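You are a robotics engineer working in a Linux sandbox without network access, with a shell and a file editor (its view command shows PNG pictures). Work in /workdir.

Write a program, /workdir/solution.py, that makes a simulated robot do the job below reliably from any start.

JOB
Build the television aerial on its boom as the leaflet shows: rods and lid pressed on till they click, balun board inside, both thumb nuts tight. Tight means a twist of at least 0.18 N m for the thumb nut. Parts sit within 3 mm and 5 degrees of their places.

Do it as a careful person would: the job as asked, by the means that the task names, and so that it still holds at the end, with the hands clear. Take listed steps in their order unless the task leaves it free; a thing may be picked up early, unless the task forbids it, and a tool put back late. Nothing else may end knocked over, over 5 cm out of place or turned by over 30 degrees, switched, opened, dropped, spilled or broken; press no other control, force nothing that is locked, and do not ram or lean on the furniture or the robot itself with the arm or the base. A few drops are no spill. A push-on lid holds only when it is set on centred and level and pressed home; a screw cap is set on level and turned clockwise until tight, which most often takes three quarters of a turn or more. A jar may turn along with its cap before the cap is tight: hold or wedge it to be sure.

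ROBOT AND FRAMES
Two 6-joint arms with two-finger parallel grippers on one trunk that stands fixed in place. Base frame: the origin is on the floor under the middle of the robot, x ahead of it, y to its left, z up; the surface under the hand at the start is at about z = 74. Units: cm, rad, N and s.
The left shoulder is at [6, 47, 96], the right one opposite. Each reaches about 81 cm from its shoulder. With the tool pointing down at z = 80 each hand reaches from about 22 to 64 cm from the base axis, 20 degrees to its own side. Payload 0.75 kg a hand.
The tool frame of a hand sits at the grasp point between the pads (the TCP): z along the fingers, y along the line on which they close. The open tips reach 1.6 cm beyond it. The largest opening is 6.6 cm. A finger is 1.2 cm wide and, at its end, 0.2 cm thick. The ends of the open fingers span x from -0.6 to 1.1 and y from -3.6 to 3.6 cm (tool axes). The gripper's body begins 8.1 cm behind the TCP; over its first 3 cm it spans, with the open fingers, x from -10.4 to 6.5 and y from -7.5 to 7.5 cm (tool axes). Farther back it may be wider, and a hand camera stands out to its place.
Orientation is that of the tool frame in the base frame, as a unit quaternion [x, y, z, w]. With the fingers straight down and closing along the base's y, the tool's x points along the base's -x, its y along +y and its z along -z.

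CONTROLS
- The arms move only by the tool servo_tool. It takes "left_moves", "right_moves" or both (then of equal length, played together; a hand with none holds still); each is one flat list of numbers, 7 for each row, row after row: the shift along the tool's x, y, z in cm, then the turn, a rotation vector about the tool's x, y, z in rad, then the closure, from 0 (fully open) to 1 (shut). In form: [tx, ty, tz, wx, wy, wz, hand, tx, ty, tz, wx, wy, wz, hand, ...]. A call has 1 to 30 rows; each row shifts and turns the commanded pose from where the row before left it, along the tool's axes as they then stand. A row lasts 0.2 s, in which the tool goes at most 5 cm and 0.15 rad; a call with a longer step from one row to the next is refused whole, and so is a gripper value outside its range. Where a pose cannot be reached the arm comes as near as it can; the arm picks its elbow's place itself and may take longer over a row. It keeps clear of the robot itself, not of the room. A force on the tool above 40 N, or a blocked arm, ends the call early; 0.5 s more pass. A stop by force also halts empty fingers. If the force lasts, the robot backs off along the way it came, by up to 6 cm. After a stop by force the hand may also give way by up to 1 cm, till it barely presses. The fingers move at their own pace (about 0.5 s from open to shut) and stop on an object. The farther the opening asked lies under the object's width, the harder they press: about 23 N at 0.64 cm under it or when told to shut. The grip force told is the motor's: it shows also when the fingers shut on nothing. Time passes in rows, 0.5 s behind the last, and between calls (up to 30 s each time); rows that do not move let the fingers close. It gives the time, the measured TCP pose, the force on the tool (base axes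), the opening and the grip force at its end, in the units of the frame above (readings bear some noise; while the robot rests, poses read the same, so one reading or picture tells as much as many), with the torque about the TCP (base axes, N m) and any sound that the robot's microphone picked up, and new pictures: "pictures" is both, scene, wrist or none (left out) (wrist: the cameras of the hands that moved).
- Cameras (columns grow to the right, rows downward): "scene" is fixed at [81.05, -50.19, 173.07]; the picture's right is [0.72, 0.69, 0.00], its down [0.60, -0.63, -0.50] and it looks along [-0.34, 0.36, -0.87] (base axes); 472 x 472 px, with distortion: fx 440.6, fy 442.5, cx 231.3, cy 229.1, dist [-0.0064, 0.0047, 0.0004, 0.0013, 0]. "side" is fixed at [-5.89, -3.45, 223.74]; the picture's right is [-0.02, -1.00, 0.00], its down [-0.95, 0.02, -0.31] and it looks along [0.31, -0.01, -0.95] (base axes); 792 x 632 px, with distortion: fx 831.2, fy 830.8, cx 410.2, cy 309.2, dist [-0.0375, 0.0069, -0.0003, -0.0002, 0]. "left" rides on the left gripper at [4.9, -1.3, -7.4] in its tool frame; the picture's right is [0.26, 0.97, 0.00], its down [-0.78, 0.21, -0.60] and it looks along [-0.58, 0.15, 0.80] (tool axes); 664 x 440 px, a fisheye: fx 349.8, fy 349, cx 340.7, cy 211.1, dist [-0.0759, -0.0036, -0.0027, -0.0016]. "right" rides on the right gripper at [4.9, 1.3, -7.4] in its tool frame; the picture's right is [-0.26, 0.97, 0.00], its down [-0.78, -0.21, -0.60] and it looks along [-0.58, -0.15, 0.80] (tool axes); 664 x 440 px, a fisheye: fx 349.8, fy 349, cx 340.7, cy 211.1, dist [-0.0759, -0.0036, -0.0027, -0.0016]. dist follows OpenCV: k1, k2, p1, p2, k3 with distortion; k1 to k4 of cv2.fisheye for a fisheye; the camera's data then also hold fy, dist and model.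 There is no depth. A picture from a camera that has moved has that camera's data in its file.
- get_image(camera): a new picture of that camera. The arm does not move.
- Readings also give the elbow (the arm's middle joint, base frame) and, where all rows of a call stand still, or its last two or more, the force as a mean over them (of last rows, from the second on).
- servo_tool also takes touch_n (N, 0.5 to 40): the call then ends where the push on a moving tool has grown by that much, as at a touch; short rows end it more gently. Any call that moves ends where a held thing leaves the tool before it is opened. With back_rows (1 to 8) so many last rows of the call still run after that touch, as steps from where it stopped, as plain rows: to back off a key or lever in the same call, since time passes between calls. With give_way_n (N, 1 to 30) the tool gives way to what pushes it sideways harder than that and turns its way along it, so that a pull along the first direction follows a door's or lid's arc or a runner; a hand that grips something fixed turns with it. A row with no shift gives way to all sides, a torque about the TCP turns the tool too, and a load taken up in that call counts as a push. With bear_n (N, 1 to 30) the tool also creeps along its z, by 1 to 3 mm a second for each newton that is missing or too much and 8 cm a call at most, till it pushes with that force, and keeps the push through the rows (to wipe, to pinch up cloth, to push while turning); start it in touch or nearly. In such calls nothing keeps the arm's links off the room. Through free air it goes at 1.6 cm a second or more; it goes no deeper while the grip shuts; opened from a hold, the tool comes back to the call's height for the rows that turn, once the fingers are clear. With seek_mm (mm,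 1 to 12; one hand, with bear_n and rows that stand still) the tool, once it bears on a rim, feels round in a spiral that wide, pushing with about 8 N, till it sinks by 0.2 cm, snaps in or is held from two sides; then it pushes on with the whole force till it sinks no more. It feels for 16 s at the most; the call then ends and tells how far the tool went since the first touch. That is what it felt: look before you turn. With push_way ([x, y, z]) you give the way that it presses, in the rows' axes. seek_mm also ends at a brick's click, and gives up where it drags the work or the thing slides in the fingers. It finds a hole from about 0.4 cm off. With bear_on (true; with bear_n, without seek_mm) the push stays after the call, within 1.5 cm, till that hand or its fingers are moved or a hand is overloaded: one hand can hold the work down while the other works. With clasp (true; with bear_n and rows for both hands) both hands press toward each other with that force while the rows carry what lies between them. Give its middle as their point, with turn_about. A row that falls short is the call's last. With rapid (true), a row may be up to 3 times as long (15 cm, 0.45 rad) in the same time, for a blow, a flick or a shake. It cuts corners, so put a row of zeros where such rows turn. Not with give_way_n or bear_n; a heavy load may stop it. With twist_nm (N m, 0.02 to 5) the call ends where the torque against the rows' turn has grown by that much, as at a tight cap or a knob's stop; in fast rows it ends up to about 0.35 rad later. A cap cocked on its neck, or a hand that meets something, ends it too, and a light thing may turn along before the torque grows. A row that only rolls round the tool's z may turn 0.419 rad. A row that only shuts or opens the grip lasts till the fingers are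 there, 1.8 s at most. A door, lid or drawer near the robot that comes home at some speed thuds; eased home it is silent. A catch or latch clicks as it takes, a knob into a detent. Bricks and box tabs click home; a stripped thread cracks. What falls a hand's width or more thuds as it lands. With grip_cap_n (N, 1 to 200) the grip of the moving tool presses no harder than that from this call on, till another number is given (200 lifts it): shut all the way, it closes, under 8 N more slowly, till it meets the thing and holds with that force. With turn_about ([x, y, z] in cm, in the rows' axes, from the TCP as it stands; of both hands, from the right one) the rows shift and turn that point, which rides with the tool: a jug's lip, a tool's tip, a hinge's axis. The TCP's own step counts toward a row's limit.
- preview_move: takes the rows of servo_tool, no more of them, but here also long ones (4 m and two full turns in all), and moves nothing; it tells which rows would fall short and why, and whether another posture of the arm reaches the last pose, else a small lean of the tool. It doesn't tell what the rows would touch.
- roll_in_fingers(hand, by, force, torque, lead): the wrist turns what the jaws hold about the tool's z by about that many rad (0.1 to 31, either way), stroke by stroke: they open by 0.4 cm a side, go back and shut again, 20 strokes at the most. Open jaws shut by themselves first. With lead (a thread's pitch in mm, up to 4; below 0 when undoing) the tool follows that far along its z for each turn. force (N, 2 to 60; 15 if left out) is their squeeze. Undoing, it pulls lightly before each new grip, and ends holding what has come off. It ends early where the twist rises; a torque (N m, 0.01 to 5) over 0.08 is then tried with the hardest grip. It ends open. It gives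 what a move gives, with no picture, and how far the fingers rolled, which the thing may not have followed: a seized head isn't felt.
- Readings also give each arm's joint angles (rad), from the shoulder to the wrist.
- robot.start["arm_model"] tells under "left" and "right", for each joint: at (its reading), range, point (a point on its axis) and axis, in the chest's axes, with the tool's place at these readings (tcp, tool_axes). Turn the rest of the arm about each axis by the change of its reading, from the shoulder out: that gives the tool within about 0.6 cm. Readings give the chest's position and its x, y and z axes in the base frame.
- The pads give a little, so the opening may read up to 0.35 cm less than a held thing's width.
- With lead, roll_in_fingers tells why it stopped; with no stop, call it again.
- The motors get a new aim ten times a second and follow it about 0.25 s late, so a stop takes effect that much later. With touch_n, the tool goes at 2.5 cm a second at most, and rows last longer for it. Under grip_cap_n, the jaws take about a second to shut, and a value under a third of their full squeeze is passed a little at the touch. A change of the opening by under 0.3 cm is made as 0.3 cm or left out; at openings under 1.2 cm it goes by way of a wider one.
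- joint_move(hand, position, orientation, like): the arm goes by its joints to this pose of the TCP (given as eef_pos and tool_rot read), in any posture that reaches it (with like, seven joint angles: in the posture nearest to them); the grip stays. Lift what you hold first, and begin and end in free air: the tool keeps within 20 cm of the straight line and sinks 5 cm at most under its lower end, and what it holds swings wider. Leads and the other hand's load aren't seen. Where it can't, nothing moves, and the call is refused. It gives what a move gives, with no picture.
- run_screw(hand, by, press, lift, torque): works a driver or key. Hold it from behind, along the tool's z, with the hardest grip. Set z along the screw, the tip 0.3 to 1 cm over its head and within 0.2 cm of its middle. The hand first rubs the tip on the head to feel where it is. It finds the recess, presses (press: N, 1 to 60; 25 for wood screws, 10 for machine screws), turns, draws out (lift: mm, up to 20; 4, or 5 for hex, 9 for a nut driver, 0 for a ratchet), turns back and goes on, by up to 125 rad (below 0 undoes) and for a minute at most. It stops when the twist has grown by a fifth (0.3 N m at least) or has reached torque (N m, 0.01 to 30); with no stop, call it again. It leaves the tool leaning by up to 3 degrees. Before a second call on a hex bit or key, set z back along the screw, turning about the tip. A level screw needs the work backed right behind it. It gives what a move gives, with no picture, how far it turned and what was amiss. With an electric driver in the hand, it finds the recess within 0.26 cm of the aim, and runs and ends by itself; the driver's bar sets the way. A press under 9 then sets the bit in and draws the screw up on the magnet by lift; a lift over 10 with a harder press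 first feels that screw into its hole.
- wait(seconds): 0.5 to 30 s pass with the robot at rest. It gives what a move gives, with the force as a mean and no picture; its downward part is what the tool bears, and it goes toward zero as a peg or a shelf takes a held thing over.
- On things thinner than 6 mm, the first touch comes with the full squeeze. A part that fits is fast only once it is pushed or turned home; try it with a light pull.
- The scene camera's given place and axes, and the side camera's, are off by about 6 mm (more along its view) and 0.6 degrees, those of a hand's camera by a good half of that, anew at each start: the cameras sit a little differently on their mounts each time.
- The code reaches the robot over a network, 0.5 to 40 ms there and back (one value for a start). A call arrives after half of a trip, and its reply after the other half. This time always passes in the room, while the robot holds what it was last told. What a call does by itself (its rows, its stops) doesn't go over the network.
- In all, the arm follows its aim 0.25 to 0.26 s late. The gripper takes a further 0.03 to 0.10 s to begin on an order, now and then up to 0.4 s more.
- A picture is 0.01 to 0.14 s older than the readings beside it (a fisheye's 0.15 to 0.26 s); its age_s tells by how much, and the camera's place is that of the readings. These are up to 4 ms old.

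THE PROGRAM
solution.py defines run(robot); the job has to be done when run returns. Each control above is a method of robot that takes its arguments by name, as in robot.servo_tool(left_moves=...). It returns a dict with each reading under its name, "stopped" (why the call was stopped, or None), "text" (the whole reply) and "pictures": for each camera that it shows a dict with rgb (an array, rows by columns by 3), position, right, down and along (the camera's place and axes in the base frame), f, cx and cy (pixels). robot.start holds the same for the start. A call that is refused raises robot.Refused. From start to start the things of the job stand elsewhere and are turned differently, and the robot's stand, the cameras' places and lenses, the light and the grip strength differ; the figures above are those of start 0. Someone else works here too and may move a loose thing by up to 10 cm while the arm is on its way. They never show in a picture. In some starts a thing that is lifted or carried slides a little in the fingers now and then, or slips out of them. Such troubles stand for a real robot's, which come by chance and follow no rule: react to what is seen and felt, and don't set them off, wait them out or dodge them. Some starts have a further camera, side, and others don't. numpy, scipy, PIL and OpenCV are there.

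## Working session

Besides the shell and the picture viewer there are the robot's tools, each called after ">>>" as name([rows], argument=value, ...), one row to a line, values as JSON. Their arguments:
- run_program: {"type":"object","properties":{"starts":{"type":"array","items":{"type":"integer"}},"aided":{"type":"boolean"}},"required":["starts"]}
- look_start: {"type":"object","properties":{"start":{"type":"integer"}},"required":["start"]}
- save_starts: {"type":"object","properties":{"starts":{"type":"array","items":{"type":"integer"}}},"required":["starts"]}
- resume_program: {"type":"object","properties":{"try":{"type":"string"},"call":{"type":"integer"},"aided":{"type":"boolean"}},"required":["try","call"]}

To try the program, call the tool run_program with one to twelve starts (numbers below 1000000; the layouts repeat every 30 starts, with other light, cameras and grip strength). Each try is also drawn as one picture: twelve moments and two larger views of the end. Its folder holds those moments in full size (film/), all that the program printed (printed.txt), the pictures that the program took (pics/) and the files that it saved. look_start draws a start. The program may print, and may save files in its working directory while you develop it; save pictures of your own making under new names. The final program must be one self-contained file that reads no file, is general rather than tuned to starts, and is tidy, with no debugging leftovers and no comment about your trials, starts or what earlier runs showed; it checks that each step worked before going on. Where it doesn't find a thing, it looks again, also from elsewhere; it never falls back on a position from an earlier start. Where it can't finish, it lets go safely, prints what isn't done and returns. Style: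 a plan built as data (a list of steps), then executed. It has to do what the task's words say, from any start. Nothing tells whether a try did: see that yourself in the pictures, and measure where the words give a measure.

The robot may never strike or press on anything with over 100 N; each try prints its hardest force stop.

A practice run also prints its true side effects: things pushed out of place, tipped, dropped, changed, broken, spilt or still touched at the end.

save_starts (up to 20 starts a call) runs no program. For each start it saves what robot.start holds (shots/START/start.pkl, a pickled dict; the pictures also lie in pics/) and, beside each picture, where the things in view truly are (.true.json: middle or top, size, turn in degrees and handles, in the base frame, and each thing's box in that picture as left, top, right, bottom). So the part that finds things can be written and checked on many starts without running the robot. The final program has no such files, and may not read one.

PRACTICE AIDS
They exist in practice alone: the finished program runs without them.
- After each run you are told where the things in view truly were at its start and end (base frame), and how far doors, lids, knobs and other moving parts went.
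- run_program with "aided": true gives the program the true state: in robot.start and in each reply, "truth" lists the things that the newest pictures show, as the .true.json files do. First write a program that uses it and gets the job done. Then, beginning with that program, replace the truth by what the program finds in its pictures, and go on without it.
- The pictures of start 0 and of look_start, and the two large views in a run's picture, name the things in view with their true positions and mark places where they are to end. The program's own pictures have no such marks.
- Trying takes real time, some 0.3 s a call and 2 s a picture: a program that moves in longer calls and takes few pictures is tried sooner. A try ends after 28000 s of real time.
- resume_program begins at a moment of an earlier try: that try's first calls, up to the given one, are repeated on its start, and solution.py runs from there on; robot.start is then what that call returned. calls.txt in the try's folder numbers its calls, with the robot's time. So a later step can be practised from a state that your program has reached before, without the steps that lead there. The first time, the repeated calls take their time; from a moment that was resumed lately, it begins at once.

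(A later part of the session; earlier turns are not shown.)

```bash
cd /workdir && cat src/g_plan.py src/k_run.py
```

```text
# ------------------------------------------------------- free room and routes

MOST_LEAN, LONGEST_REACH, MAP_SIZE = 62 * DEG, 59.9, (260, 140)
MARGINS = 3.8, 2.4, 1.2
# Where a carry may begin or end: the part's pose, the space around it, and the (arm, grasp) that holds it already.
End = namedtuple('End', 'T around hand', defaults=[None])
Hop = namedtuple('Hop', 'arm grasp source target')
Chain = namedtuple('Chain', 'first hops cost')


def ground(p):
    """The height of the boom's foot, the board or the table under points in the board's frame."""
    (low, high), p = np.transpose(FOOT), p[..., :2]
    on_foot = ((p > low[:2]) & (p < high[:2])).all(-1)
    return np.where((np.abs(p) < BOARD_SIZE / 2).all(-1), on_foot * high[2], -BOARD_THICK)


class Space:
    """The room that the table, the board and the given things (shape, pose) leave."""

    def __init__(self, board, things):
        self.board, self.back = board, inv(board)
        self.cloud = np.vstack([carry(board, BOARD.edge)] + [carry(T, shape.cloud) for shape, T in things])

    def clearance(self, body, T, floor=True, most=1.5):
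        p = carry(self.back @ T, body.corners)
        above = (p[:, 2] - ground(p)).min() + 0.15 if floor else most
        return min(above, body.clearance((self.cloud - T[:3, 3]) @ T[:3, :3], most))

    def arm_clearance(self, arm, q, T, width, most=1.5):
        hand, wrist = hand_solid(width), T[:3, 3] - HAND_LENGTH * T[:3, 2]
        room = self.clearance(hand, T, most=most)
        if wrist[2] < BOARD_TOP + 24:
            forearm, p = arm.links(q)[2][:3, 3] - wrist, self.cloud - wrist
            room = min(room, norm(p - np.outer(np.clip(p @ forearm / FOREARM ** 2, 0, 1), forearm)).min() - 4.5)
        if min(T[0, 3], wrist[0]) < 36 and T[2, 3] < 95:
            room = min(room, ROBOT_BODY.clearance(np.vstack(carry(np.array([T, arm.forward(q)]), hand.cloud)), most + 1) - 0.8)
        return room

    def rooms(self, arm, q, T, width, load, most=1.5):
        """The room around the arm, and around its load (shape, pose in the tool's frame)."""
        return np.array([self.arm_clearance(arm, q, T, width, most),
                         self.clearance(load[0], T @ load[1], most=most) if load else most])

    def free(self, arm, q, need, width, load=None):
        """Whether the arm and its load have the needed room in all these postures."""
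        if np.isnan(q).any():
            return False
        tools, need = arm.tool_at(q), np.broadcast_to(need, (len(q), 2))
        return all((self.rooms(arm, q[i], tools[i], width, load, max(*need[i], 0) + 0.1) > need[i]).all()
                   for i in sorted(range(len(q)), key=lambda i: (i + 2) % 5))

    def speeds(self, arm, width, load, q):
        """How fast (cm a row) these postures may be passed: the less room, the slower."""
        rooms = [self.rooms(arm, joints, T, width, load, 4).min() for joints, T in zip(q, arm.tool_at(q))]
        return np.clip(1.3 * np.array(rooms), 1.4, FULL_SPEED)

    def ways_out(self, arm, T):
        home = unit((arm.shoulder - T[:3, 3]) * [1, 1, 0])
        return [unit(way) for way in (Z + 0.15 * home, Z - 2 * T[:3, 2], Z + home, Z + 0.3 * X, Z - X, 0.4 * Z - X, 0.4 * Z + X)]

    def way_out(self, arm, T, width, load=None):
        """A direction in which the tool can leave this pose, or None."""
        steps = np.array([[1], [2], [4], [6.5], [9], [12]])
        need = np.minimum(self.rooms(arm, arm.joints_for(T), T, width, load), 0.35) + 0.07 * (steps - 1.2)
        return next((way for way in self.ways_out(arm, T)
                     if self.free(arm, arm.joints_for(shifted(T, steps * way)), need, width, load)), None)

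    def lift(self, arm, T, width, load):
        """The shifts by which a part is best lifted, if need be sideways from under something; or None."""
        way = self.way_out(arm, T, width, load)
        if way is not None:
            return np.outer([1, 2], way)
        least = np.minimum(self.rooms(arm, arm.joints_for(T), T, width, load), 0.3) - 0.03
        ways = list(carry(turn(Z, np.arange(12) * np.pi / 6), -X))
        for length in (3, 6, 9, 12):
            shifts = {tuple(way): np.outer(np.arange(0, length + 1, 1.5), way) + 0.7 * Z for way in ways}
            ways = [way for way, d in shifts.items() if self.free(arm, arm.joints_for(shifted(T, d[-3:])), least, width, load)]
            for way in ways:
                if self.way_out(arm, shifted(T, shifts[way][-1]), width, load) is not None:
                    return shifts[way]
        return None

    def brink(self, load, T):
        """How far a load, with the tool at T, has ventured toward the table's front or ends, where it might fall off."""
        p = carry(self.back @ T @ load[1], load[0].middle)
        return np.maximum(np.maximum(np.abs(p[..., 0]) - 44, -p[..., 1] - 11), 0)

    def route(self, arm, start, end, width, load=None, slack=1.5):
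        """Postures that lead from one posture to another, with as wide a margin as can be had, and no higher than needed.

        Where it can be, a load is kept as well over the table as it is at the route's ends."""
        ends = [(q, arm.tool_at(q)) for q in (start, end)]
        tight = [(T, self.rooms(arm, q, T, width, load, MARGINS[0])) for q, T in ends]

        def clear(a, b, margin, cap, slope):
            """Whether the way from a to b keeps the margin, which near the route's ends may be as small as it is there."""
            if np.isnan([a, b]).any():
                return False
            q, need = postures_between(a, b, 2.5), margin * np.array([1, 0.8])
            tools, venture = arm.tool_at(q), 0
            for T, room in tight:
                far, turned = gap(tools, T)
                need = np.minimum(need, np.minimum(room, cap) - 0.1 + slope * np.maximum(far + 8 * turned - 1, 0)[:, None])
                venture = load and np.maximum(venture, self.brink(load, T) - 0.1 * norm(tools[:, :2, 3] - T[:2, 3]))
            return not (load and (self.brink(load, tools) > venture + slack).any()) and self.free(arm, q, need, width, load)

        def exits(q, T):
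            """Straight ways out of a posture, by the height that they reach."""
            found = [(T[2, 3], [q])]
            for way in self.ways_out(arm, T):
                knots = [q]
                for step in arm.joints_for(shifted(T, np.outer(np.arange(3, 28, 3), way))):
                    if not clear(knots[-1], step, 1.1, 0.35, 0.07):
                        break
                    knots = knots + [step]
                    found.append((T[2, 3] + 3 * (len(knots) - 1) * way[2], knots))
            return found

        if clear(start, end, MARGINS[0], MARGINS[0], 0.3):
            return [end]
        pairs = sorted(itertools.product(*(exits(*e) for e in ends)),
                       key=lambda p: len(p[0][1]) + len(p[1][1]) + 0.25 * abs(p[0][0] - p[1][0]))
        for margin in MARGINS:
            tried = Counter()
            for (za, out), (zb, back) in pairs:
                key = round(za / 3), round(zb / 3)
                tried[key] += 1
                if tried[key] < (2 if margin == MARGINS[0] else 4) and clear(out[-1], back[-1], margin, margin, 0.08 * margin):
                    return out[1:] + back[::-1]
        return self.route(arm, start, end, width, load, 3 * slack) if load and slack < 10 else None

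    def sweep(self, arm, T, width):
        """How far the hand, at T, can roll back (negative) and forth without touching anything."""
        def limit(sense):
            angles = sense * np.arange(0.1, 2.45, 0.1)
            postures = arm.joints_for(T @ turn(Z, angles))
            return sense * 0.1 * next((k for k, q in enumerate(postures) if not self.free(arm, q[None], 0.25, width)), len(angles))

        return limit(-1), limit(1)

    @staticmethod
    def cells(p):
        """The index of points (board's frame) in a map of the work area."""
        return tuple(np.clip(p[..., k] / 0.5 + n / 2 + 0.5, 0, n - 1).astype(int) for k, n in enumerate(MAP_SIZE))

    def heights(self):
        p, heights = carry(self.back, self.cloud), np.zeros(MAP_SIZE, np.float32)
        np.maximum.at(heights, self.cells(p), p[:, 2])
        return cv2.dilate(heights, np.ones((3, 3), np.uint8))

    def overhead(self, points, T):
        """How high the lowest of the points, carried by each pose, lies above whatever is under it."""
        batches = (carry(self.back @ batch, points) for batch in np.array_split(T, len(T) // 2000 + 1))
        return np.concatenate([(p[..., 2] - self.heights[self.cells(p)]).min(-1) for p in batches])

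    def open_places(self, kind, arms, near, count):
        """Poses in which the part could lie on the board, clear of things and well within reach, with their costs."""
        x, y = (a.ravel() for a in np.meshgrid(np.arange(-40.5, 41, 1.5), np.arange(-13.5, 13, 1.5)))
        grid = np.column_stack([x, y, 0 * x])
        lying = [kind.attitudes(rest, 15) for rest in kind.rests]
        lying, odd = np.concatenate(lying), np.repeat(np.arange(len(lying)) >= kind.common, [len(T) for T in lying])
        distance = 0.5 * cv2.distanceTransform((self.heights < 0.3).astype(np.uint8), cv2.DIST_L2, 5)
        outline = carry(lying, kind.shape.cloud[np.unique((kind.shape.cloud / 2.5).round(), axis=0, return_index=True)[1]])
        room = distance[self.cells(grid[:, None, None] + outline)].min(-1)
        far = np.array([norm(carry(self.board, grid)[:, :2] - arm.shoulder[:2]) for arm in arms])
        cost = 0.4 * np.maximum(6.5 - distance[self.cells(grid)], 0) + 0.15 * np.maximum(far.min(0) - 52, 0)
        cost += 0.02 * norm(grid[:, None] - carry(self.back, near)).min(1) + 0.4 * (y > 12.5) + 0.25 * np.maximum(-y - 10.5, 0)
        cost = cost + 100 * (room.max(1) < 1.3)
        places, costs = [np.zeros((0, 4, 4))], [[]]
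        for k in range(count):
            i = (cost + (k % 3 > 0) * 0.3 * np.maximum(far.max(0) - 56, 0)).argmin()
            if cost[i] < 100:
                fits = room[i] >= 1.3
                places.append(self.board @ shifted(lying[fits], grid[i]))
                costs.append(cost[i] + 1.5 * ramp(room[i, fits], 3, 1.3) + 8 * odd[fits])
                cost[norm(grid - grid[i]) < (2.9 if count < 50 else 2)] += 100
        return np.concatenate(places), np.concatenate(costs)


def strain(arm, T):
    """How awkward these tool poses are for the arm; infinite where it cannot take them."""
    q = arm.joints_for(T)
    reach = norm(T[..., :3, 3] - HAND_LENGTH * T[..., :3, 2] - arm.stand(arm.error)[:3] @ np.r_[arm.shoulder, 1])
    cost = 1.5 * (angle(T[..., :3, 2], -Z) / (45 * DEG)) ** 2 + 3 * ramp(reach, 55, 60) ** 2
    cost += 2 * ramp(np.minimum(q - JOINT_LOW, JOINT_HIGH - q).min(-1), 0.3, 0) + 0.1 * np.abs(q[..., 5])
    return np.where(np.isnan(cost) | (reach > LONGEST_REACH), np.inf, cost)


def swung(P, grasp, share=1):
    """The pose of a part that lay at P, once the fingers have turned it by this share of the grasp's skew."""
    pinch = carry(P @ grasp.T, FINGERTIP)
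    return shifted(turn(Z, share * grasp.skew) @ shifted(P, -pinch), pinch)


def makeshift_grasps(arms, kind, source, most):
    """The few best of the makeshift holds that can be had where the part lies; a bare rod may be taken askew."""
    P, found = source.T, []
    grasps = [g._replace(skew=skew * DEG, penalty=g.penalty + abs(skew) / 8) for g in kind.grasps
              if g.penalty >= MAKESHIFT and -(P @ g.T)[2, 2] > np.cos(MOST_LEAN)
              for skew in (range(-48, 49, 12) if g.width < 1 and abs((P @ g.T)[2, 1]) < 0.3 else [0])]
    if not grasps:
        return []
    tools = P @ np.array([g.T for g in grasps])
    pinches = carry(tools, FINGERTIP)
    tools = shifted(turn(Z, np.array([g.skew for g in grasps])) @ shifted(tools, -pinches), pinches)

    def fitting(grasp, T):
        """The grasp with an opening that passes the rod, where there is room for that and for the rod's swing."""
        for opening in (2.2, 3.0, 4.0) if grasp.skew else [grasp.opening]:
            if source.around.clearance(hand_solid(opening), T) < 0.2:
                return None
            if hand_solid(opening).clearance(carry(inv(T) @ P, kind.shape.cloud)) > (0.3 if grasp.skew else 0):
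                swing = [swung(P, grasp, share) for share in (0.5, 1) if grasp.skew]
                if all(source.around.clearance(kind.shape, raised(S, 0.1), floor=False) > 0.2 for S in swing):
                    return grasp._replace(opening=opening)
                return None

    for arm in arms:
        cost = strain(arm, tools) + [g.penalty for g in grasps]
        found += itertools.islice(filter(None, (fitting(grasps[i], tools[i]) for i in cost.argsort()[:np.isfinite(cost).sum()])), most)
    return found


def plan_hops(arms, kind, sources, goals, space, shunned=(), harder=False):
    """The cheapest chain of carries that takes a part from one of the sources to one of the goals, or else just aside.

    In between, the part is set down on the board to be taken anew. Places and holds form a graph, whose links are
    checked for room only when a chain uses them."""
    ends, first, fixed = sources + goals, len(sources), len(sources) + len(goals)
    spots, budget = (80, 800) if harder else (24, 400)
    places, toll = space.open_places(kind, arms, np.array([end.T[:3, 3] for end in ends]), spots)
    places, toll = np.concatenate([[end.T for end in ends], places]), np.r_[np.zeros(fixed), toll / 2]
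    is_goal = (np.arange(len(places)) >= first) & (np.arange(len(places)) < fixed)
    grasps = [g for g in kind.grasps if g.penalty < MAKESHIFT]
    owner = [-1] * len(grasps)
    for k, source in enumerate(sources):
        grasps += [source.hand[1]] if source.hand else makeshift_grasps(arms, kind, source, spots // first)
        owner += [k] * (len(grasps) - len(owner))
    held, owner = np.array([g.T for g in grasps]), np.array(owner)
    limit = np.where(is_goal[:, None], [(g.lean or -1) * DEG for g in grasps], MOST_LEAN)
    allowed = -places[:, 2, :3] @ held[:, :3, 2].T > np.where(limit < 0, 2, np.cos(limit))
    for k, source in enumerate(sources):
        allowed[k] = (owner == k) | allowed[k] & (owner < 0) & (source.hand is None)
    at, by = np.nonzero(allowed)
    tools, keep = places[at] @ held[by], at < fixed
    for i in np.flatnonzero(owner[by] == at):
        tools[i] = swung(places[at[i]], grasps[by[i]]) @ held[by[i]]
    for opening in {g.opening for g in grasps}:
        these = np.array([g.opening == opening for g in grasps])[by]
        keep[these] |= space.overhead(hand_solid(opening).corners, tools[these]) > 0.04
    at, by, tools = at[keep], by[keep], tools[keep]
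    base = 5 + toll[at] + np.array([g.penalty for g in grasps])[by] / 2
    cost = np.array([base + strain(arm, tools) * np.where(is_goal[at], 2, 1) for arm in arms])
    if sources[0].hand:
        cost[:, at == 0] = [[5 if arm is sources[0].hand[0] else np.inf] for arm in arms]
    side, link = np.nonzero(np.isfinite(cost))
    size = len(places) + len(arms) * len(grasps)
    graph = csr_matrix((cost[side, link], (at[link], len(places) + side * len(grasps) + by[link])), shape=(size, size))

    def parts(node):
        k, g = divmod(node - len(places), len(grasps))
        return arms[k], grasps[g]

    def extra_cost(place, node):
        """What a link costs on top for want of room."""
        if place < first and sources[place].hand:
            return 0
        arm, grasp = parts(node)
        P = swung(places[place], grasp, place < first)
        T, load = P @ grasp.T, (kind.shape, inv(grasp.T))
        around = ends[place].around if place < fixed else space
        opening = min(grasp.opening, grasp.width + 0.8) if is_goal[place] else grasp.opening
        q = arm.joints_for(np.array([T, T @ pose(-2.5 * Z)]))
        if np.isnan(q).any() or not around.free(arm, q[1:], 0.25, opening):
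            return np.inf
        room = around.arm_clearance(arm, q[0], T, opening)
        if room < 0.2 or place >= fixed and around.clearance(kind.shape, raised(P, 0.1), floor=False) < 0.8:
            return np.inf
        if around.way_out(arm, T @ pose(-2.5 * Z), opening) is None:
            return np.inf
        caged = around.way_out(arm, raised(T, kind.gates[0] + 0.4 if is_goal[place] else 0), grasp.width, load) is None
        if caged and not (harder and place < first and around.lift(arm, T, grasp.width, load) is not None):
            return np.inf
        return 4 * ramp(room, 0.5, 0.2) + 2 * caged + 6 * sum(a is arm and max(gap(S, T)) < 0.5 for a, S in shunned)

    checked = set()
    for _ in range(budget):
        far, before, _ = dijkstra(graph, False, range(first), True, min_only=True, limit=200)
        targets = far[first:fixed if goals else len(places)]
        if not np.isfinite(targets).any():
            return None
        chain = [first + targets.argmin()]
        while chain[0] >= first:
            chain.insert(0, before[chain[0]])
        links = [(min(pair), max(pair)) for pair in zip(chain, chain[1:])]
        fresh = [link for link in sorted(links) if link not in checked]
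        if not fresh:
            hops = [Hop(*parts(node), places[a], places[b]) for a, node, b in zip(chain[::2], chain[1::2], chain[2::2])]
            return Chain(chain[0], hops, far[chain[-1]])
        for link in fresh:
            checked.add(link)
            graph[link] += extra_cost(*link)
    return None


def plan_harder(*problem, **options):
    return plan_hops(*problem, **options) or plan_hops(*problem, **options, harder=True)


PLAN = [
    Step('press on the four short rods', SHORT_ROD, [(x, 0, 7.4) for x in HOLES[:4]], Builder.press_on),
    Step('press on the four long rods', LONG_ROD, [(x, 0, 7.4) for x in HOLES[4:]], Builder.press_on),
    Step('set the dipole on its stud', DIPOLE, [(12.5, 0, 7.5)], Builder.rest_on),
    Step("tighten the dipole's thumb nut", NUT, [(STUDS[0], 0, 9.3)], Builder.screw_on),
    Step('lay the balun board in', BALUN, [(12.5, 0, 9.25)], Builder.rest_on),
    Step('press on the lid', LID, [(12.5, 0, 9.6)], Builder.press_on),
    Step('set the reflector on its stud', REFLECTOR, [(21.4, 0, 3.4)], Builder.rest_on),
    Step("tighten the reflector's thumb nut", NUT, [(STUDS[1], 0, 9.3)], Builder.screw_on),
]


def run(robot):
    builder = Builder(robot, PLAN)
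    builder.survey()
    for number, step in enumerate(PLAN):
        if not builder.complete(step):
            print('Not done:', '; '.join(left.what for left in PLAN[number:]))
            break
    builder.withdraw()
```

```bash
cd /workdir && cat src/h_spot.py src/i_bench.py
```

```text
# -------------------------------------------------------------- finding things

CELL, NO_JOLT = 0.4, np.zeros(6)
WORK_AREA = np.array([[-56.0, -23], [56, 29]])
Find = namedtuple('Find', 'T support edges fill')


def merit(find):
    return find.support + find.fill


def evidence(find):
    """How much speaks for a pose against other poses of the same part: one that explains more edges counts for more."""
    return find.support / 2 + find.fill + 0.45 * np.log(max(find.edges * (find.support - 0.25), 10))


def convincing(find):
    return find.support > 0.42 and find.fill > 0.5 and merit(find) > 1.1 and find.edges > 15


def find_board(view):
    """The board's pose from a fixed camera, as a blue rectangle with table around it, and how well it fits."""
    gain = (2 * view.suits[COLOURS.index('blue')].astype(np.float32) - 1) * view.clear
    u, v = np.meshgrid(np.arange(-85, 85, 0.5), np.arange(-50, 50, 0.5))
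    inner, outer = (tuple(int(n) for n in size / 0.5 + 1) for size in (BOARD_SIZE, BOARD_SIZE + 8))
    best = None, -np.inf
    for yaw in np.arange(-120, -59, 1.5) * DEG:
        plane = shifted(turn(Z, yaw), [48, 0, BOARD_TOP])
        points = carry(inv(view.camera) @ plane, np.column_stack([u.ravel(), v.ravel(), 0 * u.ravel()]))
        flat = sample(gain, view.pixels(points)).reshape(u.shape)
        score = 2 * cv2.boxFilter(flat, -1, inner, normalize=False) - cv2.boxFilter(flat, -1, outer, normalize=False)
        at = np.unravel_index(score.argmax(), score.shape)
        if score[at] / np.prod(outer) > best[1]:
            best = plane @ pose([u[at], v[at], 0]), score[at] / np.prod(outer)
    return best


def find_leaflet(view, board):
    """The pose of the leaflet behind the board, as a leaning sheet that is whiter than its surroundings, and how well it fits."""
    tone = cv2.GaussianBlur(np.log(view.rgb[:, :, 2].astype(np.float32) + 10), (0, 0), 0.8) / 0.15
    corners = np.array([s * LEAFLET_WIDTH / 2 * X + up * LEAFLET_SLOPE for s, up in ((-1, 0), (1, 0), (1, 1), (-1, 1))])
    outline = np.linspace(corners, np.roll(corners, 1, 0), 14)[1:-1].reshape(-1, 3)

    def best_of(trials):
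        poses = board @ shifted(turn(Z, trials[:, 2] * DEG), trials * [1, 1, 0] - BOARD_THICK * Z)
        score = view.contrast(tone, inv(view.camera) @ poses, outline, 0.98 * outline + 0.01 * LEAFLET_SLOPE, 1.5)
        return trials[score.argmax()], poses[score.argmax()], score.max()

    rough = [best_of(np.array(list(itertools.product(np.arange(-20, 20, 0.7), np.arange(18, 30, 0.5), [yaw]))))[0]
             for yaw in np.arange(-15, 16, 1.5)]
    nudges = np.array(list(itertools.product([0, -0.3, 0.3], [0, -0.2, 0.2], [0, -0.6, 0.6])))
    return best_of(np.concatenate([trial + nudges for trial in rough]))[1:]


def find_camera_seat(views, mount, doubt):
    """A hand camera's pose in the tool's frame, from the open fingers, which stay dark in all of its views."""
    rgb = np.sort([view.rgb for view in views], axis=0)[-2]
    tone = -cv2.GaussianBlur(np.log(rgb.mean(2, dtype=np.float32) + 10), (0, 0), 1.5) / 0.6
    blades, roots = Shape(finger_blades(OPENING)), Shape(finger_roots(OPENING))
    index, rim = blades.outline(mount[:3, 3])
    index = index[rim & (blades.edge[index, 2] > -2.5)]
    outline, within = blades.edge[index], blades.edge[index] - 0.05 * (blades.side1 + blades.side2)[index]
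    camera, tool = Belief(mount, doubt), Belief(np.eye(4))
    for step in (0.08, 0.02):
        seats = camera.T @ pose(step * np.array(list(itertools.product(range(-10, 11), repeat=3))) * [1, 1, 1.8])
        camera.T = seats[views[0].contrast(tone, inv(seats), outline, within, 3).argmax()]
    fit([Sight(v, camera, blades, tool) for v in views], (5, 4, 3), [Sight(v, camera, roots, tool) for v in views])
    return camera


def covers(view, things):
    return [Sight(view, Belief(view.camera), shape, Belief(T)) for shape, T in things]


def colour_fit(sights, others):
    """How well the pixels that the shape would fill suit its colours, each colour counting alike, and its share in sight."""
    (suited, seen), whole = np.zeros((2, len(COLOURS))), 1e-9
    for sight in sights:
        T, shape, view = relative(sight), sight.shape, sight.view
        p, eye = carry(T, shape.face), inv(T)[:3, 3]
        size = shape.area * np.maximum(-(p * (shape.normal @ T[:3, :3].T)).sum(1), 0) / norm(p) ** 3
        size[size > 0] *= ~shape.hides(eye, (shape.face + 0.03 * shape.normal)[size > 0])
        shown, whole = size * in_sight(sight, p, others), whole + size.sum()
        np.add.at(suited, shape.face_colour, shown * view.suits[(shape.face_colour, *view.index(view.pixels(p)))])
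        np.add.at(seen, shape.face_colour, shown)
    weight = 1 / (seen + 0.15 * seen.sum() + 1e-9)
    return weight @ suited / (weight @ seen + 1e-9), seen.sum() / whole


def appraise(sights, others, support, edges):
    return Find(sights[0].body.T, support @ edges / max(edges.sum(), 1e-6), edges.sum(), colour_fit(sights, others)[0])


def settled(kind, T):
    """The pose (board's frame) to which a part that is put at T tips over the edge of the board or of the boom's foot."""
    shape, tilts = kind.shape, np.array([(x, y, 0) for x in (0, -1, 1) for y in (0, -1, 1)]) * 2.5 * DEG
    for _ in range(14):
        middle = carry(T, shape.middle)
        poses = shifted(pose(R=rot(tilts)) @ shifted(T, -middle), middle)
        p = carry(poses, shape.cloud)
        lifts = (ground(p) - p[..., 2]).max(1)
        best = (lifts + 0.1 * norm(tilts)).argmin()
        T = raised(poses[best], lifts[best])
        if best == 0:
            break
    return T


def refine(kind, T, views, board, known, level=True, jolt=None):
    """Fits a part that lies about at T to the nearest of the views; a jolt (in shares of the doubt) sets where it begins."""
    corners = carry(inv(board) @ T, kind.shape.corners)
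    level = level and np.ptp(ground(corners[corners[:, 2] < corners[:, 2].min() + 1.1])) == 0
    A = adjoint(inv(T) @ pose(carry(T, kind.shape.centre)))
    body = Belief(T, A @ (spread([0.4, 0.4, 0.12], [1, 1, 5]) if level else spread(0.4, [8, 8, 5])) @ A.T)
    views = [v for v in views if v.usable(v.pixels(carry(inv(v.camera) @ T, kind.shape.face[::7]))).mean() > 0.25]
    views = sorted(views, key=lambda v: norm(v.camera[:3, 3] - T[:3, 3]))[:4]
    if not views:
        return Find(T, 0, 0, 0)
    sights = [Sight(v, Belief(v.camera), kind.shape, body) for v in views]
    others = [cover for v in views for cover in covers(v, known)]
    scale = views[0].focal[0] / norm(views[0].camera[:3, 3] - T[:3, 3])
    if jolt is not None:
        body.T = T @ exp6(np.linalg.cholesky(body.covariance) @ jolt)
    elif not level or scale > 18:
        search(sights, body, count=60, most=100, worth=0.3 * scale ** 2)
    return appraise(sights, others, *fit(sights, (10, 6, 4, 3) if scale > 18 else (6, 4, 3), others))


def second_thoughts(kind, T, views, board, known, gaze=Z):
    """Fits from the poses that may be mistaken for T by one who looks along the gaze."""
    starts = [board @ settled(kind, P) for P in kind.look_alikes(inv(board) @ T, gaze @ board[:3, :3])]
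    rough = [refine(kind, P, views, board, known, jolt=jolt) for P in starts for jolt in (None, NO_JOLT)[len(views) > 1:]]
    return [refine(kind, find.T, views, board, known, jolt=NO_JOLT) for find in sorted(rough, key=evidence)[-4:]]


def best_fit(kind, starts, views, board, known):
    """The best of the fits from these poses, after the most promising ones have had a second go."""
    def likelihood(find):
        return evidence(find) - 0.1 * kind.lies_oddly(find.T)

    finds = sorted((refine(kind, T, views, board, known) for T in starts), key=likelihood)
    best = max(finds + [refine(kind, find.T, views, board, known) for find in finds[-2:] if merit(find) > 0.8], key=likelihood)
    return max([best] + (second_thoughts(kind, best.T, views, board, known) if merit(best) > 0.8 else []), key=likelihood)


class Scan:
    """Tries a part at every place of a patch of the work area, by its colours in the views."""

    def __init__(self, views, board, patch):
        self.views, self.board, self.pixels = views, board, {}
        x, y = np.meshgrid(*(np.arange(a, b, CELL) for a, b in patch.T), indexing='ij')
        self.grid = np.stack([x, y, ground(np.stack([x, y], -1))], -1)

    def layer(self, colour, level, masks):
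        """How well the places at this height suit the colour, from -1 to 1; near views count more."""
        if level not in self.pixels:
            seen = [carry(inv(v.camera) @ self.board, self.grid.reshape(-1, 3) + level * CELL * Z) for v in self.views]
            self.pixels[level] = [(np.ravel_multi_index(v.index(v.pixels(p)), v.clear.shape).astype(np.int32),
                                   np.minimum(35 / norm(p), 2).astype(np.float32)) for v, p in zip(self.views, seen)]
        gain, total = 0, 0.25
        for view, mask, (index, near) in zip(self.views, masks, self.pixels[level]):
            weight = near * mask.take(index)
            gain, total = gain + weight * (2 * view.suits[colour].take(index).astype(np.float32) - 1), total + weight
        return (gain / total).reshape(self.grid.shape[:2])

    def candidates(self, kind, known, places, each):
        """For each of the likeliest places, the likeliest poses there."""
        masks = [v.clear & ~v.covered(known, 1) for v in self.views]
        pad, (n, m) = int(2 * kind.shape.radius / CELL), self.grid.shape[:2]
        layer = functools.cache(lambda colour, level: np.pad(self.layer(colour, level, masks), pad))
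        scores, poses = [], []
        for rest, (core, colours) in zip(kind.rests, kind.cores):
            for T in kind.attitudes(rest, 7.5 if kind.shape.radius > 5 else 15):
                cells = np.round(carry(T, core) / CELL).astype(int) + [pad, pad, 0]
                scores.append(sum(layer(c, k)[i:i + n, j:j + m] for (i, j, k), c in zip(cells.tolist(), colours)) / len(core))
                poses.append(T)
        scores, poses = np.array(scores), np.array(poses)
        same_rest = norm(poses[:, None, 2, :3] - poses[:, 2, :3]) < 0.01
        best = scores.max(0)
        for _ in range(places):
            at = np.unravel_index(best.argmax(), best.shape)
            least, near = max(best[at] - 0.3, -0.2), norm(self.grid[..., :2] - self.grid[at][:2]) < 2.8
            if best[at] < least:
                return
            best[near], local, group = -1, scores[:, near], []
            top = local.max(1)
            while len(group) < each and top.max() >= least:
                k = top.argmax()
                group.append(self.board @ settled(kind, shifted(poses[k], self.grid[near][local[k].argmax()])))
                top = np.where(gap(poses, poses[k])[1] < 25 * DEG, -1, top - 0.06 * same_rest[k])
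            yield group

    def parts(self, kind, number, known, spare=3):
        """Up to so many parts of this kind that the views show beyond doubt, besides the known things; and unsure finds."""
        finds = [best_fit(kind, group, self.views, self.board, known) for group in self.candidates(kind, known, number + spare, 8)]
        sure, unsure = [], []
        for find in sorted(finds, key=merit, reverse=True):
            if not any(overlap(kind.shape, find.T, *thing) for thing in known + [(kind.shape, t.T) for t in sure]):
                (sure if convincing(find) else unsure).append(find)
        return sure[:number], [find for find in unsure if merit(find) > 0.8]


def overlap(shape, T, other, P):
    """Whether a fair share of one shape lies inside the other."""
    return (other.depths(carry(inv(P) @ T, shape.face)).min(1) < 0.15).mean() > 0.2


# ------------------------------------------------------- what is on the bench

DOWN = turn(Y, np.pi)
# Views for the first survey: the spot looked at (toward the arm's own side, away from the robot), heading, distance.
SURVEY = [(12, -7, 0, 36), (36, -7, 60, 34), (36, 8, 150, 34), (12, 8, -60, 34), (22, 0, -120, 30), (4, 0, 100, 30)]


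class Setback(Exception):
    """A step did not work out, and may be tried anew."""


class Part:
    def __init__(self, kind, T):
        self.kind, self.T = kind, T
        self.fitted = self.doubted = self.vetted = False


@functools.cache
def looking_attitudes():
    leans = [0 * X] + [rot(toward * DEG * Z) @ X * lean * DEG for lean in (15, 30, 45) for toward in range(0, 360, 30)]
    return np.concatenate([pose(R=rot(lean)) @ turn(Z, np.arange(0, 360, 30) * DEG) @ DOWN for lean in leans])


class Bench:
    """Keeps track of the board, the boom and the parts, and of the arms' errors, by pictures."""

    def __init__(self, picture):
        view = View(picture)
        self.board, blueness = find_board(view)
        leaflet, contrast = find_leaflet(view, self.board)
        self.certainty = min(blueness / 0.2, contrast / 0.55)
        self.fixtures, self.parts = [(BOOM, self.board), (LEAFLET, leaflet)], []
        self.sky = Space(raised(self.board, 12.5), [(LEAFLET, raised(leaflet, 8))])

    def things(self, *but):
        return self.fixtures + [(p.kind.shape, p.T) for p in self.parts if p not in but]

    def space(self, *but, more=()):
        return Space(self.board, self.things(*but) + list(more))

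    def loose(self, kind=None):
        return [p for p in self.parts if kind in (None, p.kind) and not p.fitted]

    def vantage(self, arm, target, heading, distance):
        """A tool pose, high above everything, from which the hand's camera looks down on the target."""
        eye, attitudes = arm.mount[:3, 3], looking_attitudes()
        gaze = unit(5.4 * Z - eye)
        wanted = rot(-arm.sign * heading * DEG * Z) @ ((target - arm.shoulder) * [1, 1, 0])
        cost = angle(attitudes[:, :3, :3] @ gaze, -Z) + 0.7 * angle(-attitudes[:, :3, 0] * [1, 1, 0], wanted)
        tools = shifted(attitudes, target - carry(attitudes, eye + distance * gaze))[cost.argsort()]
        return next((T for T in tools[np.isfinite(strain(arm, tools))] if self.sky.clearance(hand_solid(OPENING), T) > 1.4), None)

    @staticmethod
    def picture(arm):
        view = View(arm.stand_still(pictures='wrist')['pictures'][arm.side])
        view.q, view.opening = arm.q, arm.width
        return view

    @staticmethod
    def mask_fingers(arm, view):
        view.clear &= ~view.silhouette(finger_blades(view.opening) + finger_roots(view.opening), inv(arm.seat), 4)

    def register(self, arm, view, others=(), seed=0):
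        """Finds the camera's true pose from the board and the boom, and learns the arm's errors from it."""
        slope = arm.camera_slope(view.q)
        expected = slope @ arm.doubt @ slope.T
        camera, board = Belief(arm.camera_at(view.q), expected), Belief(self.board)
        blur = view.focal[0] * np.sqrt(np.trace(expected[3:, 3:]) + np.trace(expected[:3, :3]) / 30 ** 2)
        boom = Sight(view, camera, BOOM, board)
        if blur > 10:
            search([Sight(view, camera, BORDER, board), boom], camera, most=400, worth=300, seed=seed)
        hidden = [Sight(view, camera, shape, Belief(T)) for shape, T in others]
        support, edges = fit([Sight(view, camera, BOARD, board), boom], (12, 8, 5, 3), hidden)
        arm.learn(slope, expected, log6(inv(camera.prior) @ camera.T), camera.covariance)
        view.camera = camera.T
        return (2 * support - 1) @ edges

    def calibrate(self, arm, views):
        """Finds the camera's seat from the open fingers, then the errors that best explain all the views."""
        camera = find_camera_seat(views, arm.mount, arm.doubt[SEAT, SEAT])
        arm.error[SEAT], arm.doubt[SEAT, SEAT] = log6(inv(arm.mount) @ camera.T), camera.covariance + spread(0.02, 0.05)
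        for view in views:
            self.mask_fingers(arm, view)
        before, outcomes = (arm.error, arm.doubt), []

        def go_through(order, seed):
            score = 0
            for view in order:
                arm.forget(100)
                score += self.register(arm, view, seed=seed)
            return score

        for seed in range(2 * len(views)):
            arm.error, arm.doubt = before
            order = views[seed // 2:] + views[:seed // 2]
            outcomes.append((go_through(order[::-1] if seed % 2 else order, seed), arm.error, arm.doubt))
        _, arm.error, doubt = max(outcomes, key=lambda outcome: outcome[0])
        arm.doubt = doubt + 0.01 * before[1]
        score = go_through(views, 0)
        for view in views:
            view.discount(self.board)
        return score

    def look(self, arm, view=None, held=None):
        """Places a picture of this hand's camera, and notes which parts are no longer where they lay."""
        view = view or self.picture(arm)
        self.mask_fingers(arm, view)
        self.register(arm, view, self.things()[1:])
        view.discount(self.board)
        sights = covers(view, self.things())
        for part, sight in zip(self.parts, sights[len(self.fixtures):]):
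            if not part.fitted and part is not held and norm(view.camera[:3, 3] - part.T[:3, 3]) < 35:
                fill, share = colour_fit([sight], sights)
                part.doubted |= share > 0.6 and fill < 0.22
        return view

    def sightings(self, views, spots):
        """In how many of the views each spot (board's frame) shows well."""
        count = np.zeros(len(spots))
        for view in views:
            p = carry(inv(view.camera) @ self.board, spots)
            count += (view.clear & ~view.covered(self.things()))[view.index(view.pixels(p))] * ramp(norm(p), 50, 35)
        return count

    def take_stock(self, views, missing, patch=WORK_AREA):
        """Adds those of the missing parts (kind: number) that the views show; gives the places of unsure finds."""
        scan, hints = Scan(views, self.board, patch), []
        for kind, number in missing.items():
            sure, unsure = scan.parts(kind, number, self.things())
            self.parts += [Part(kind, find.T) for find in sure]
            hints += [find.T[:3, 3] for find in unsure[:2 * (number - len(sure))]]
        return hints

    def place_exactly(self, part, view):
        """Corrects a lying part's pose from a close view; False where the part is not there."""
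        kind, known, middle = part.kind, self.things(part), carry(part.T, part.kind.shape.middle)

        def attempt(T, **options):
            return refine(kind, T, [view], self.board, known, **options)

        def likelihood(find, worth=evidence):
            far, turned = gap(part.T @ pose(kind.shape.centre), kind.twin(find.T, part.T) @ pose(kind.shape.centre))
            return worth(find) - 0.05 * min(far, 2) - 0.12 * min(turned, 1)

        group = next(Scan([view], self.board, carry(inv(self.board), middle)[:2] + [[-2], [2]]).candidates(kind, known, 1, 8), [])
        best = max([attempt(part.T, jolt=NO_JOLT)] + [attempt(T) for T in [part.T] + group], key=likelihood)
        for T, gaze in (part.T, Z), (best.T, middle - view.camera[:3, 3]):
            best = max([best] + second_thoughts(kind, T, [view], self.board, known, gaze), key=likelihood)
        as_thought = gap(kind.twin(best.T, part.T), part.T)[1] < 40 * DEG
        for k, jolt in enumerate(0.7 * np.random.default_rng(0).normal(size=(40, 6))):
            if merit(best) > 1.85 - 0.02 * k and k > 3:
                break
            level, start = k % 4 < 2, part.T if k % 2 and as_thought else best.T
            rival = attempt(attempt(start, level=level, jolt=jolt).T, level=level, jolt=NO_JOLT)
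            tilt = angle(kind.twin(rival.T, best.T)[2, :3], best.T[2, :3])
            if likelihood(rival, merit) > likelihood(best, merit) + (0.005 if level else 0.05 + 0.5 * tilt):
                best = rival
        part.T, part.doubted = (kind.twin(best.T, part.T), False) if convincing(best) else (part.T, True)
        return not part.doubted

    def find_on_seat(self, part, view, seat):
        """How the part truly sits, where it has just been let go."""
        A = adjoint(pose(part.kind.shape.centre))
        sights = [Sight(view, Belief(view.camera), part.kind.shape, Belief(seat, A @ spread(0.2, 2.5) @ A.T))]
        others = covers(view, self.things(part))
        return appraise(sights, others, *fit(sights, (8, 5, 4, 3), others, faith=0.1))

    def find_hold(self, arm, view, kind, hold):
        """The pose in the tool's frame of a part that was held at hold and may have slid; None where it is not seen."""
        view.camera = arm.camera_at(view.q)
        view.discount(self.board)
        camera, pinch = Belief(arm.seat), pose(FINGERTIP - 0.4 * Z)
        A = adjoint(inv(hold) @ pinch)
        fingers = [Sight(view, camera, Solid(finger_blades(view.opening) + finger_roots(view.opening)), Belief(np.eye(4)))]

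        def attempt(T, slack, reaches):
            body = Belief(T, A @ spread([0.1 * slack, 0.04, 0.1 * slack], [0.8, 1.5 * slack, 0.8]) @ A.T)
            sights = [Sight(view, camera, kind.shape, body)]
            return appraise(sights, fingers, *fit(sights, reaches, fingers, faith=0.1))

        def likelihood(find):
            far, turned = gap(inv(hold) @ pinch, inv(find.T) @ pinch)
            return find.support + 0.5 * find.fill - 0.1 * far - 0.25 * turned

        slides = pose(np.array(list(itertools.product(np.arange(-0.9, 1, 0.3), [0], np.arange(-0.9, 1, 0.3)))))
        starts = [hold]
        for pivot in np.array([0, -7, 7, -16, 16, -28, 28, -42, 42]) * DEG:
            poses = pinch @ slides @ turn(Y, pivot) @ inv(pinch) @ hold
            starts += list(poses[colour_score(Sight(view, camera, kind.shape, Belief(poses))).argsort()[-2:]])
        rough = sorted((attempt(T, 3, (12, 7, 4)) for T in starts), key=likelihood)[-3:]
        moved = max((attempt(attempt(find.T, 3, (8, 5)).T, 2, (4, 3)) for find in rough), key=likelihood)
        kept = attempt(hold, 1.2, (5, 4, 3))
        best = moved if likelihood(moved) > likelihood(kept) + 0.03 else kept
        return best if convincing(best) or best.support > 0.7 and best.fill > 0.3 else None
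```

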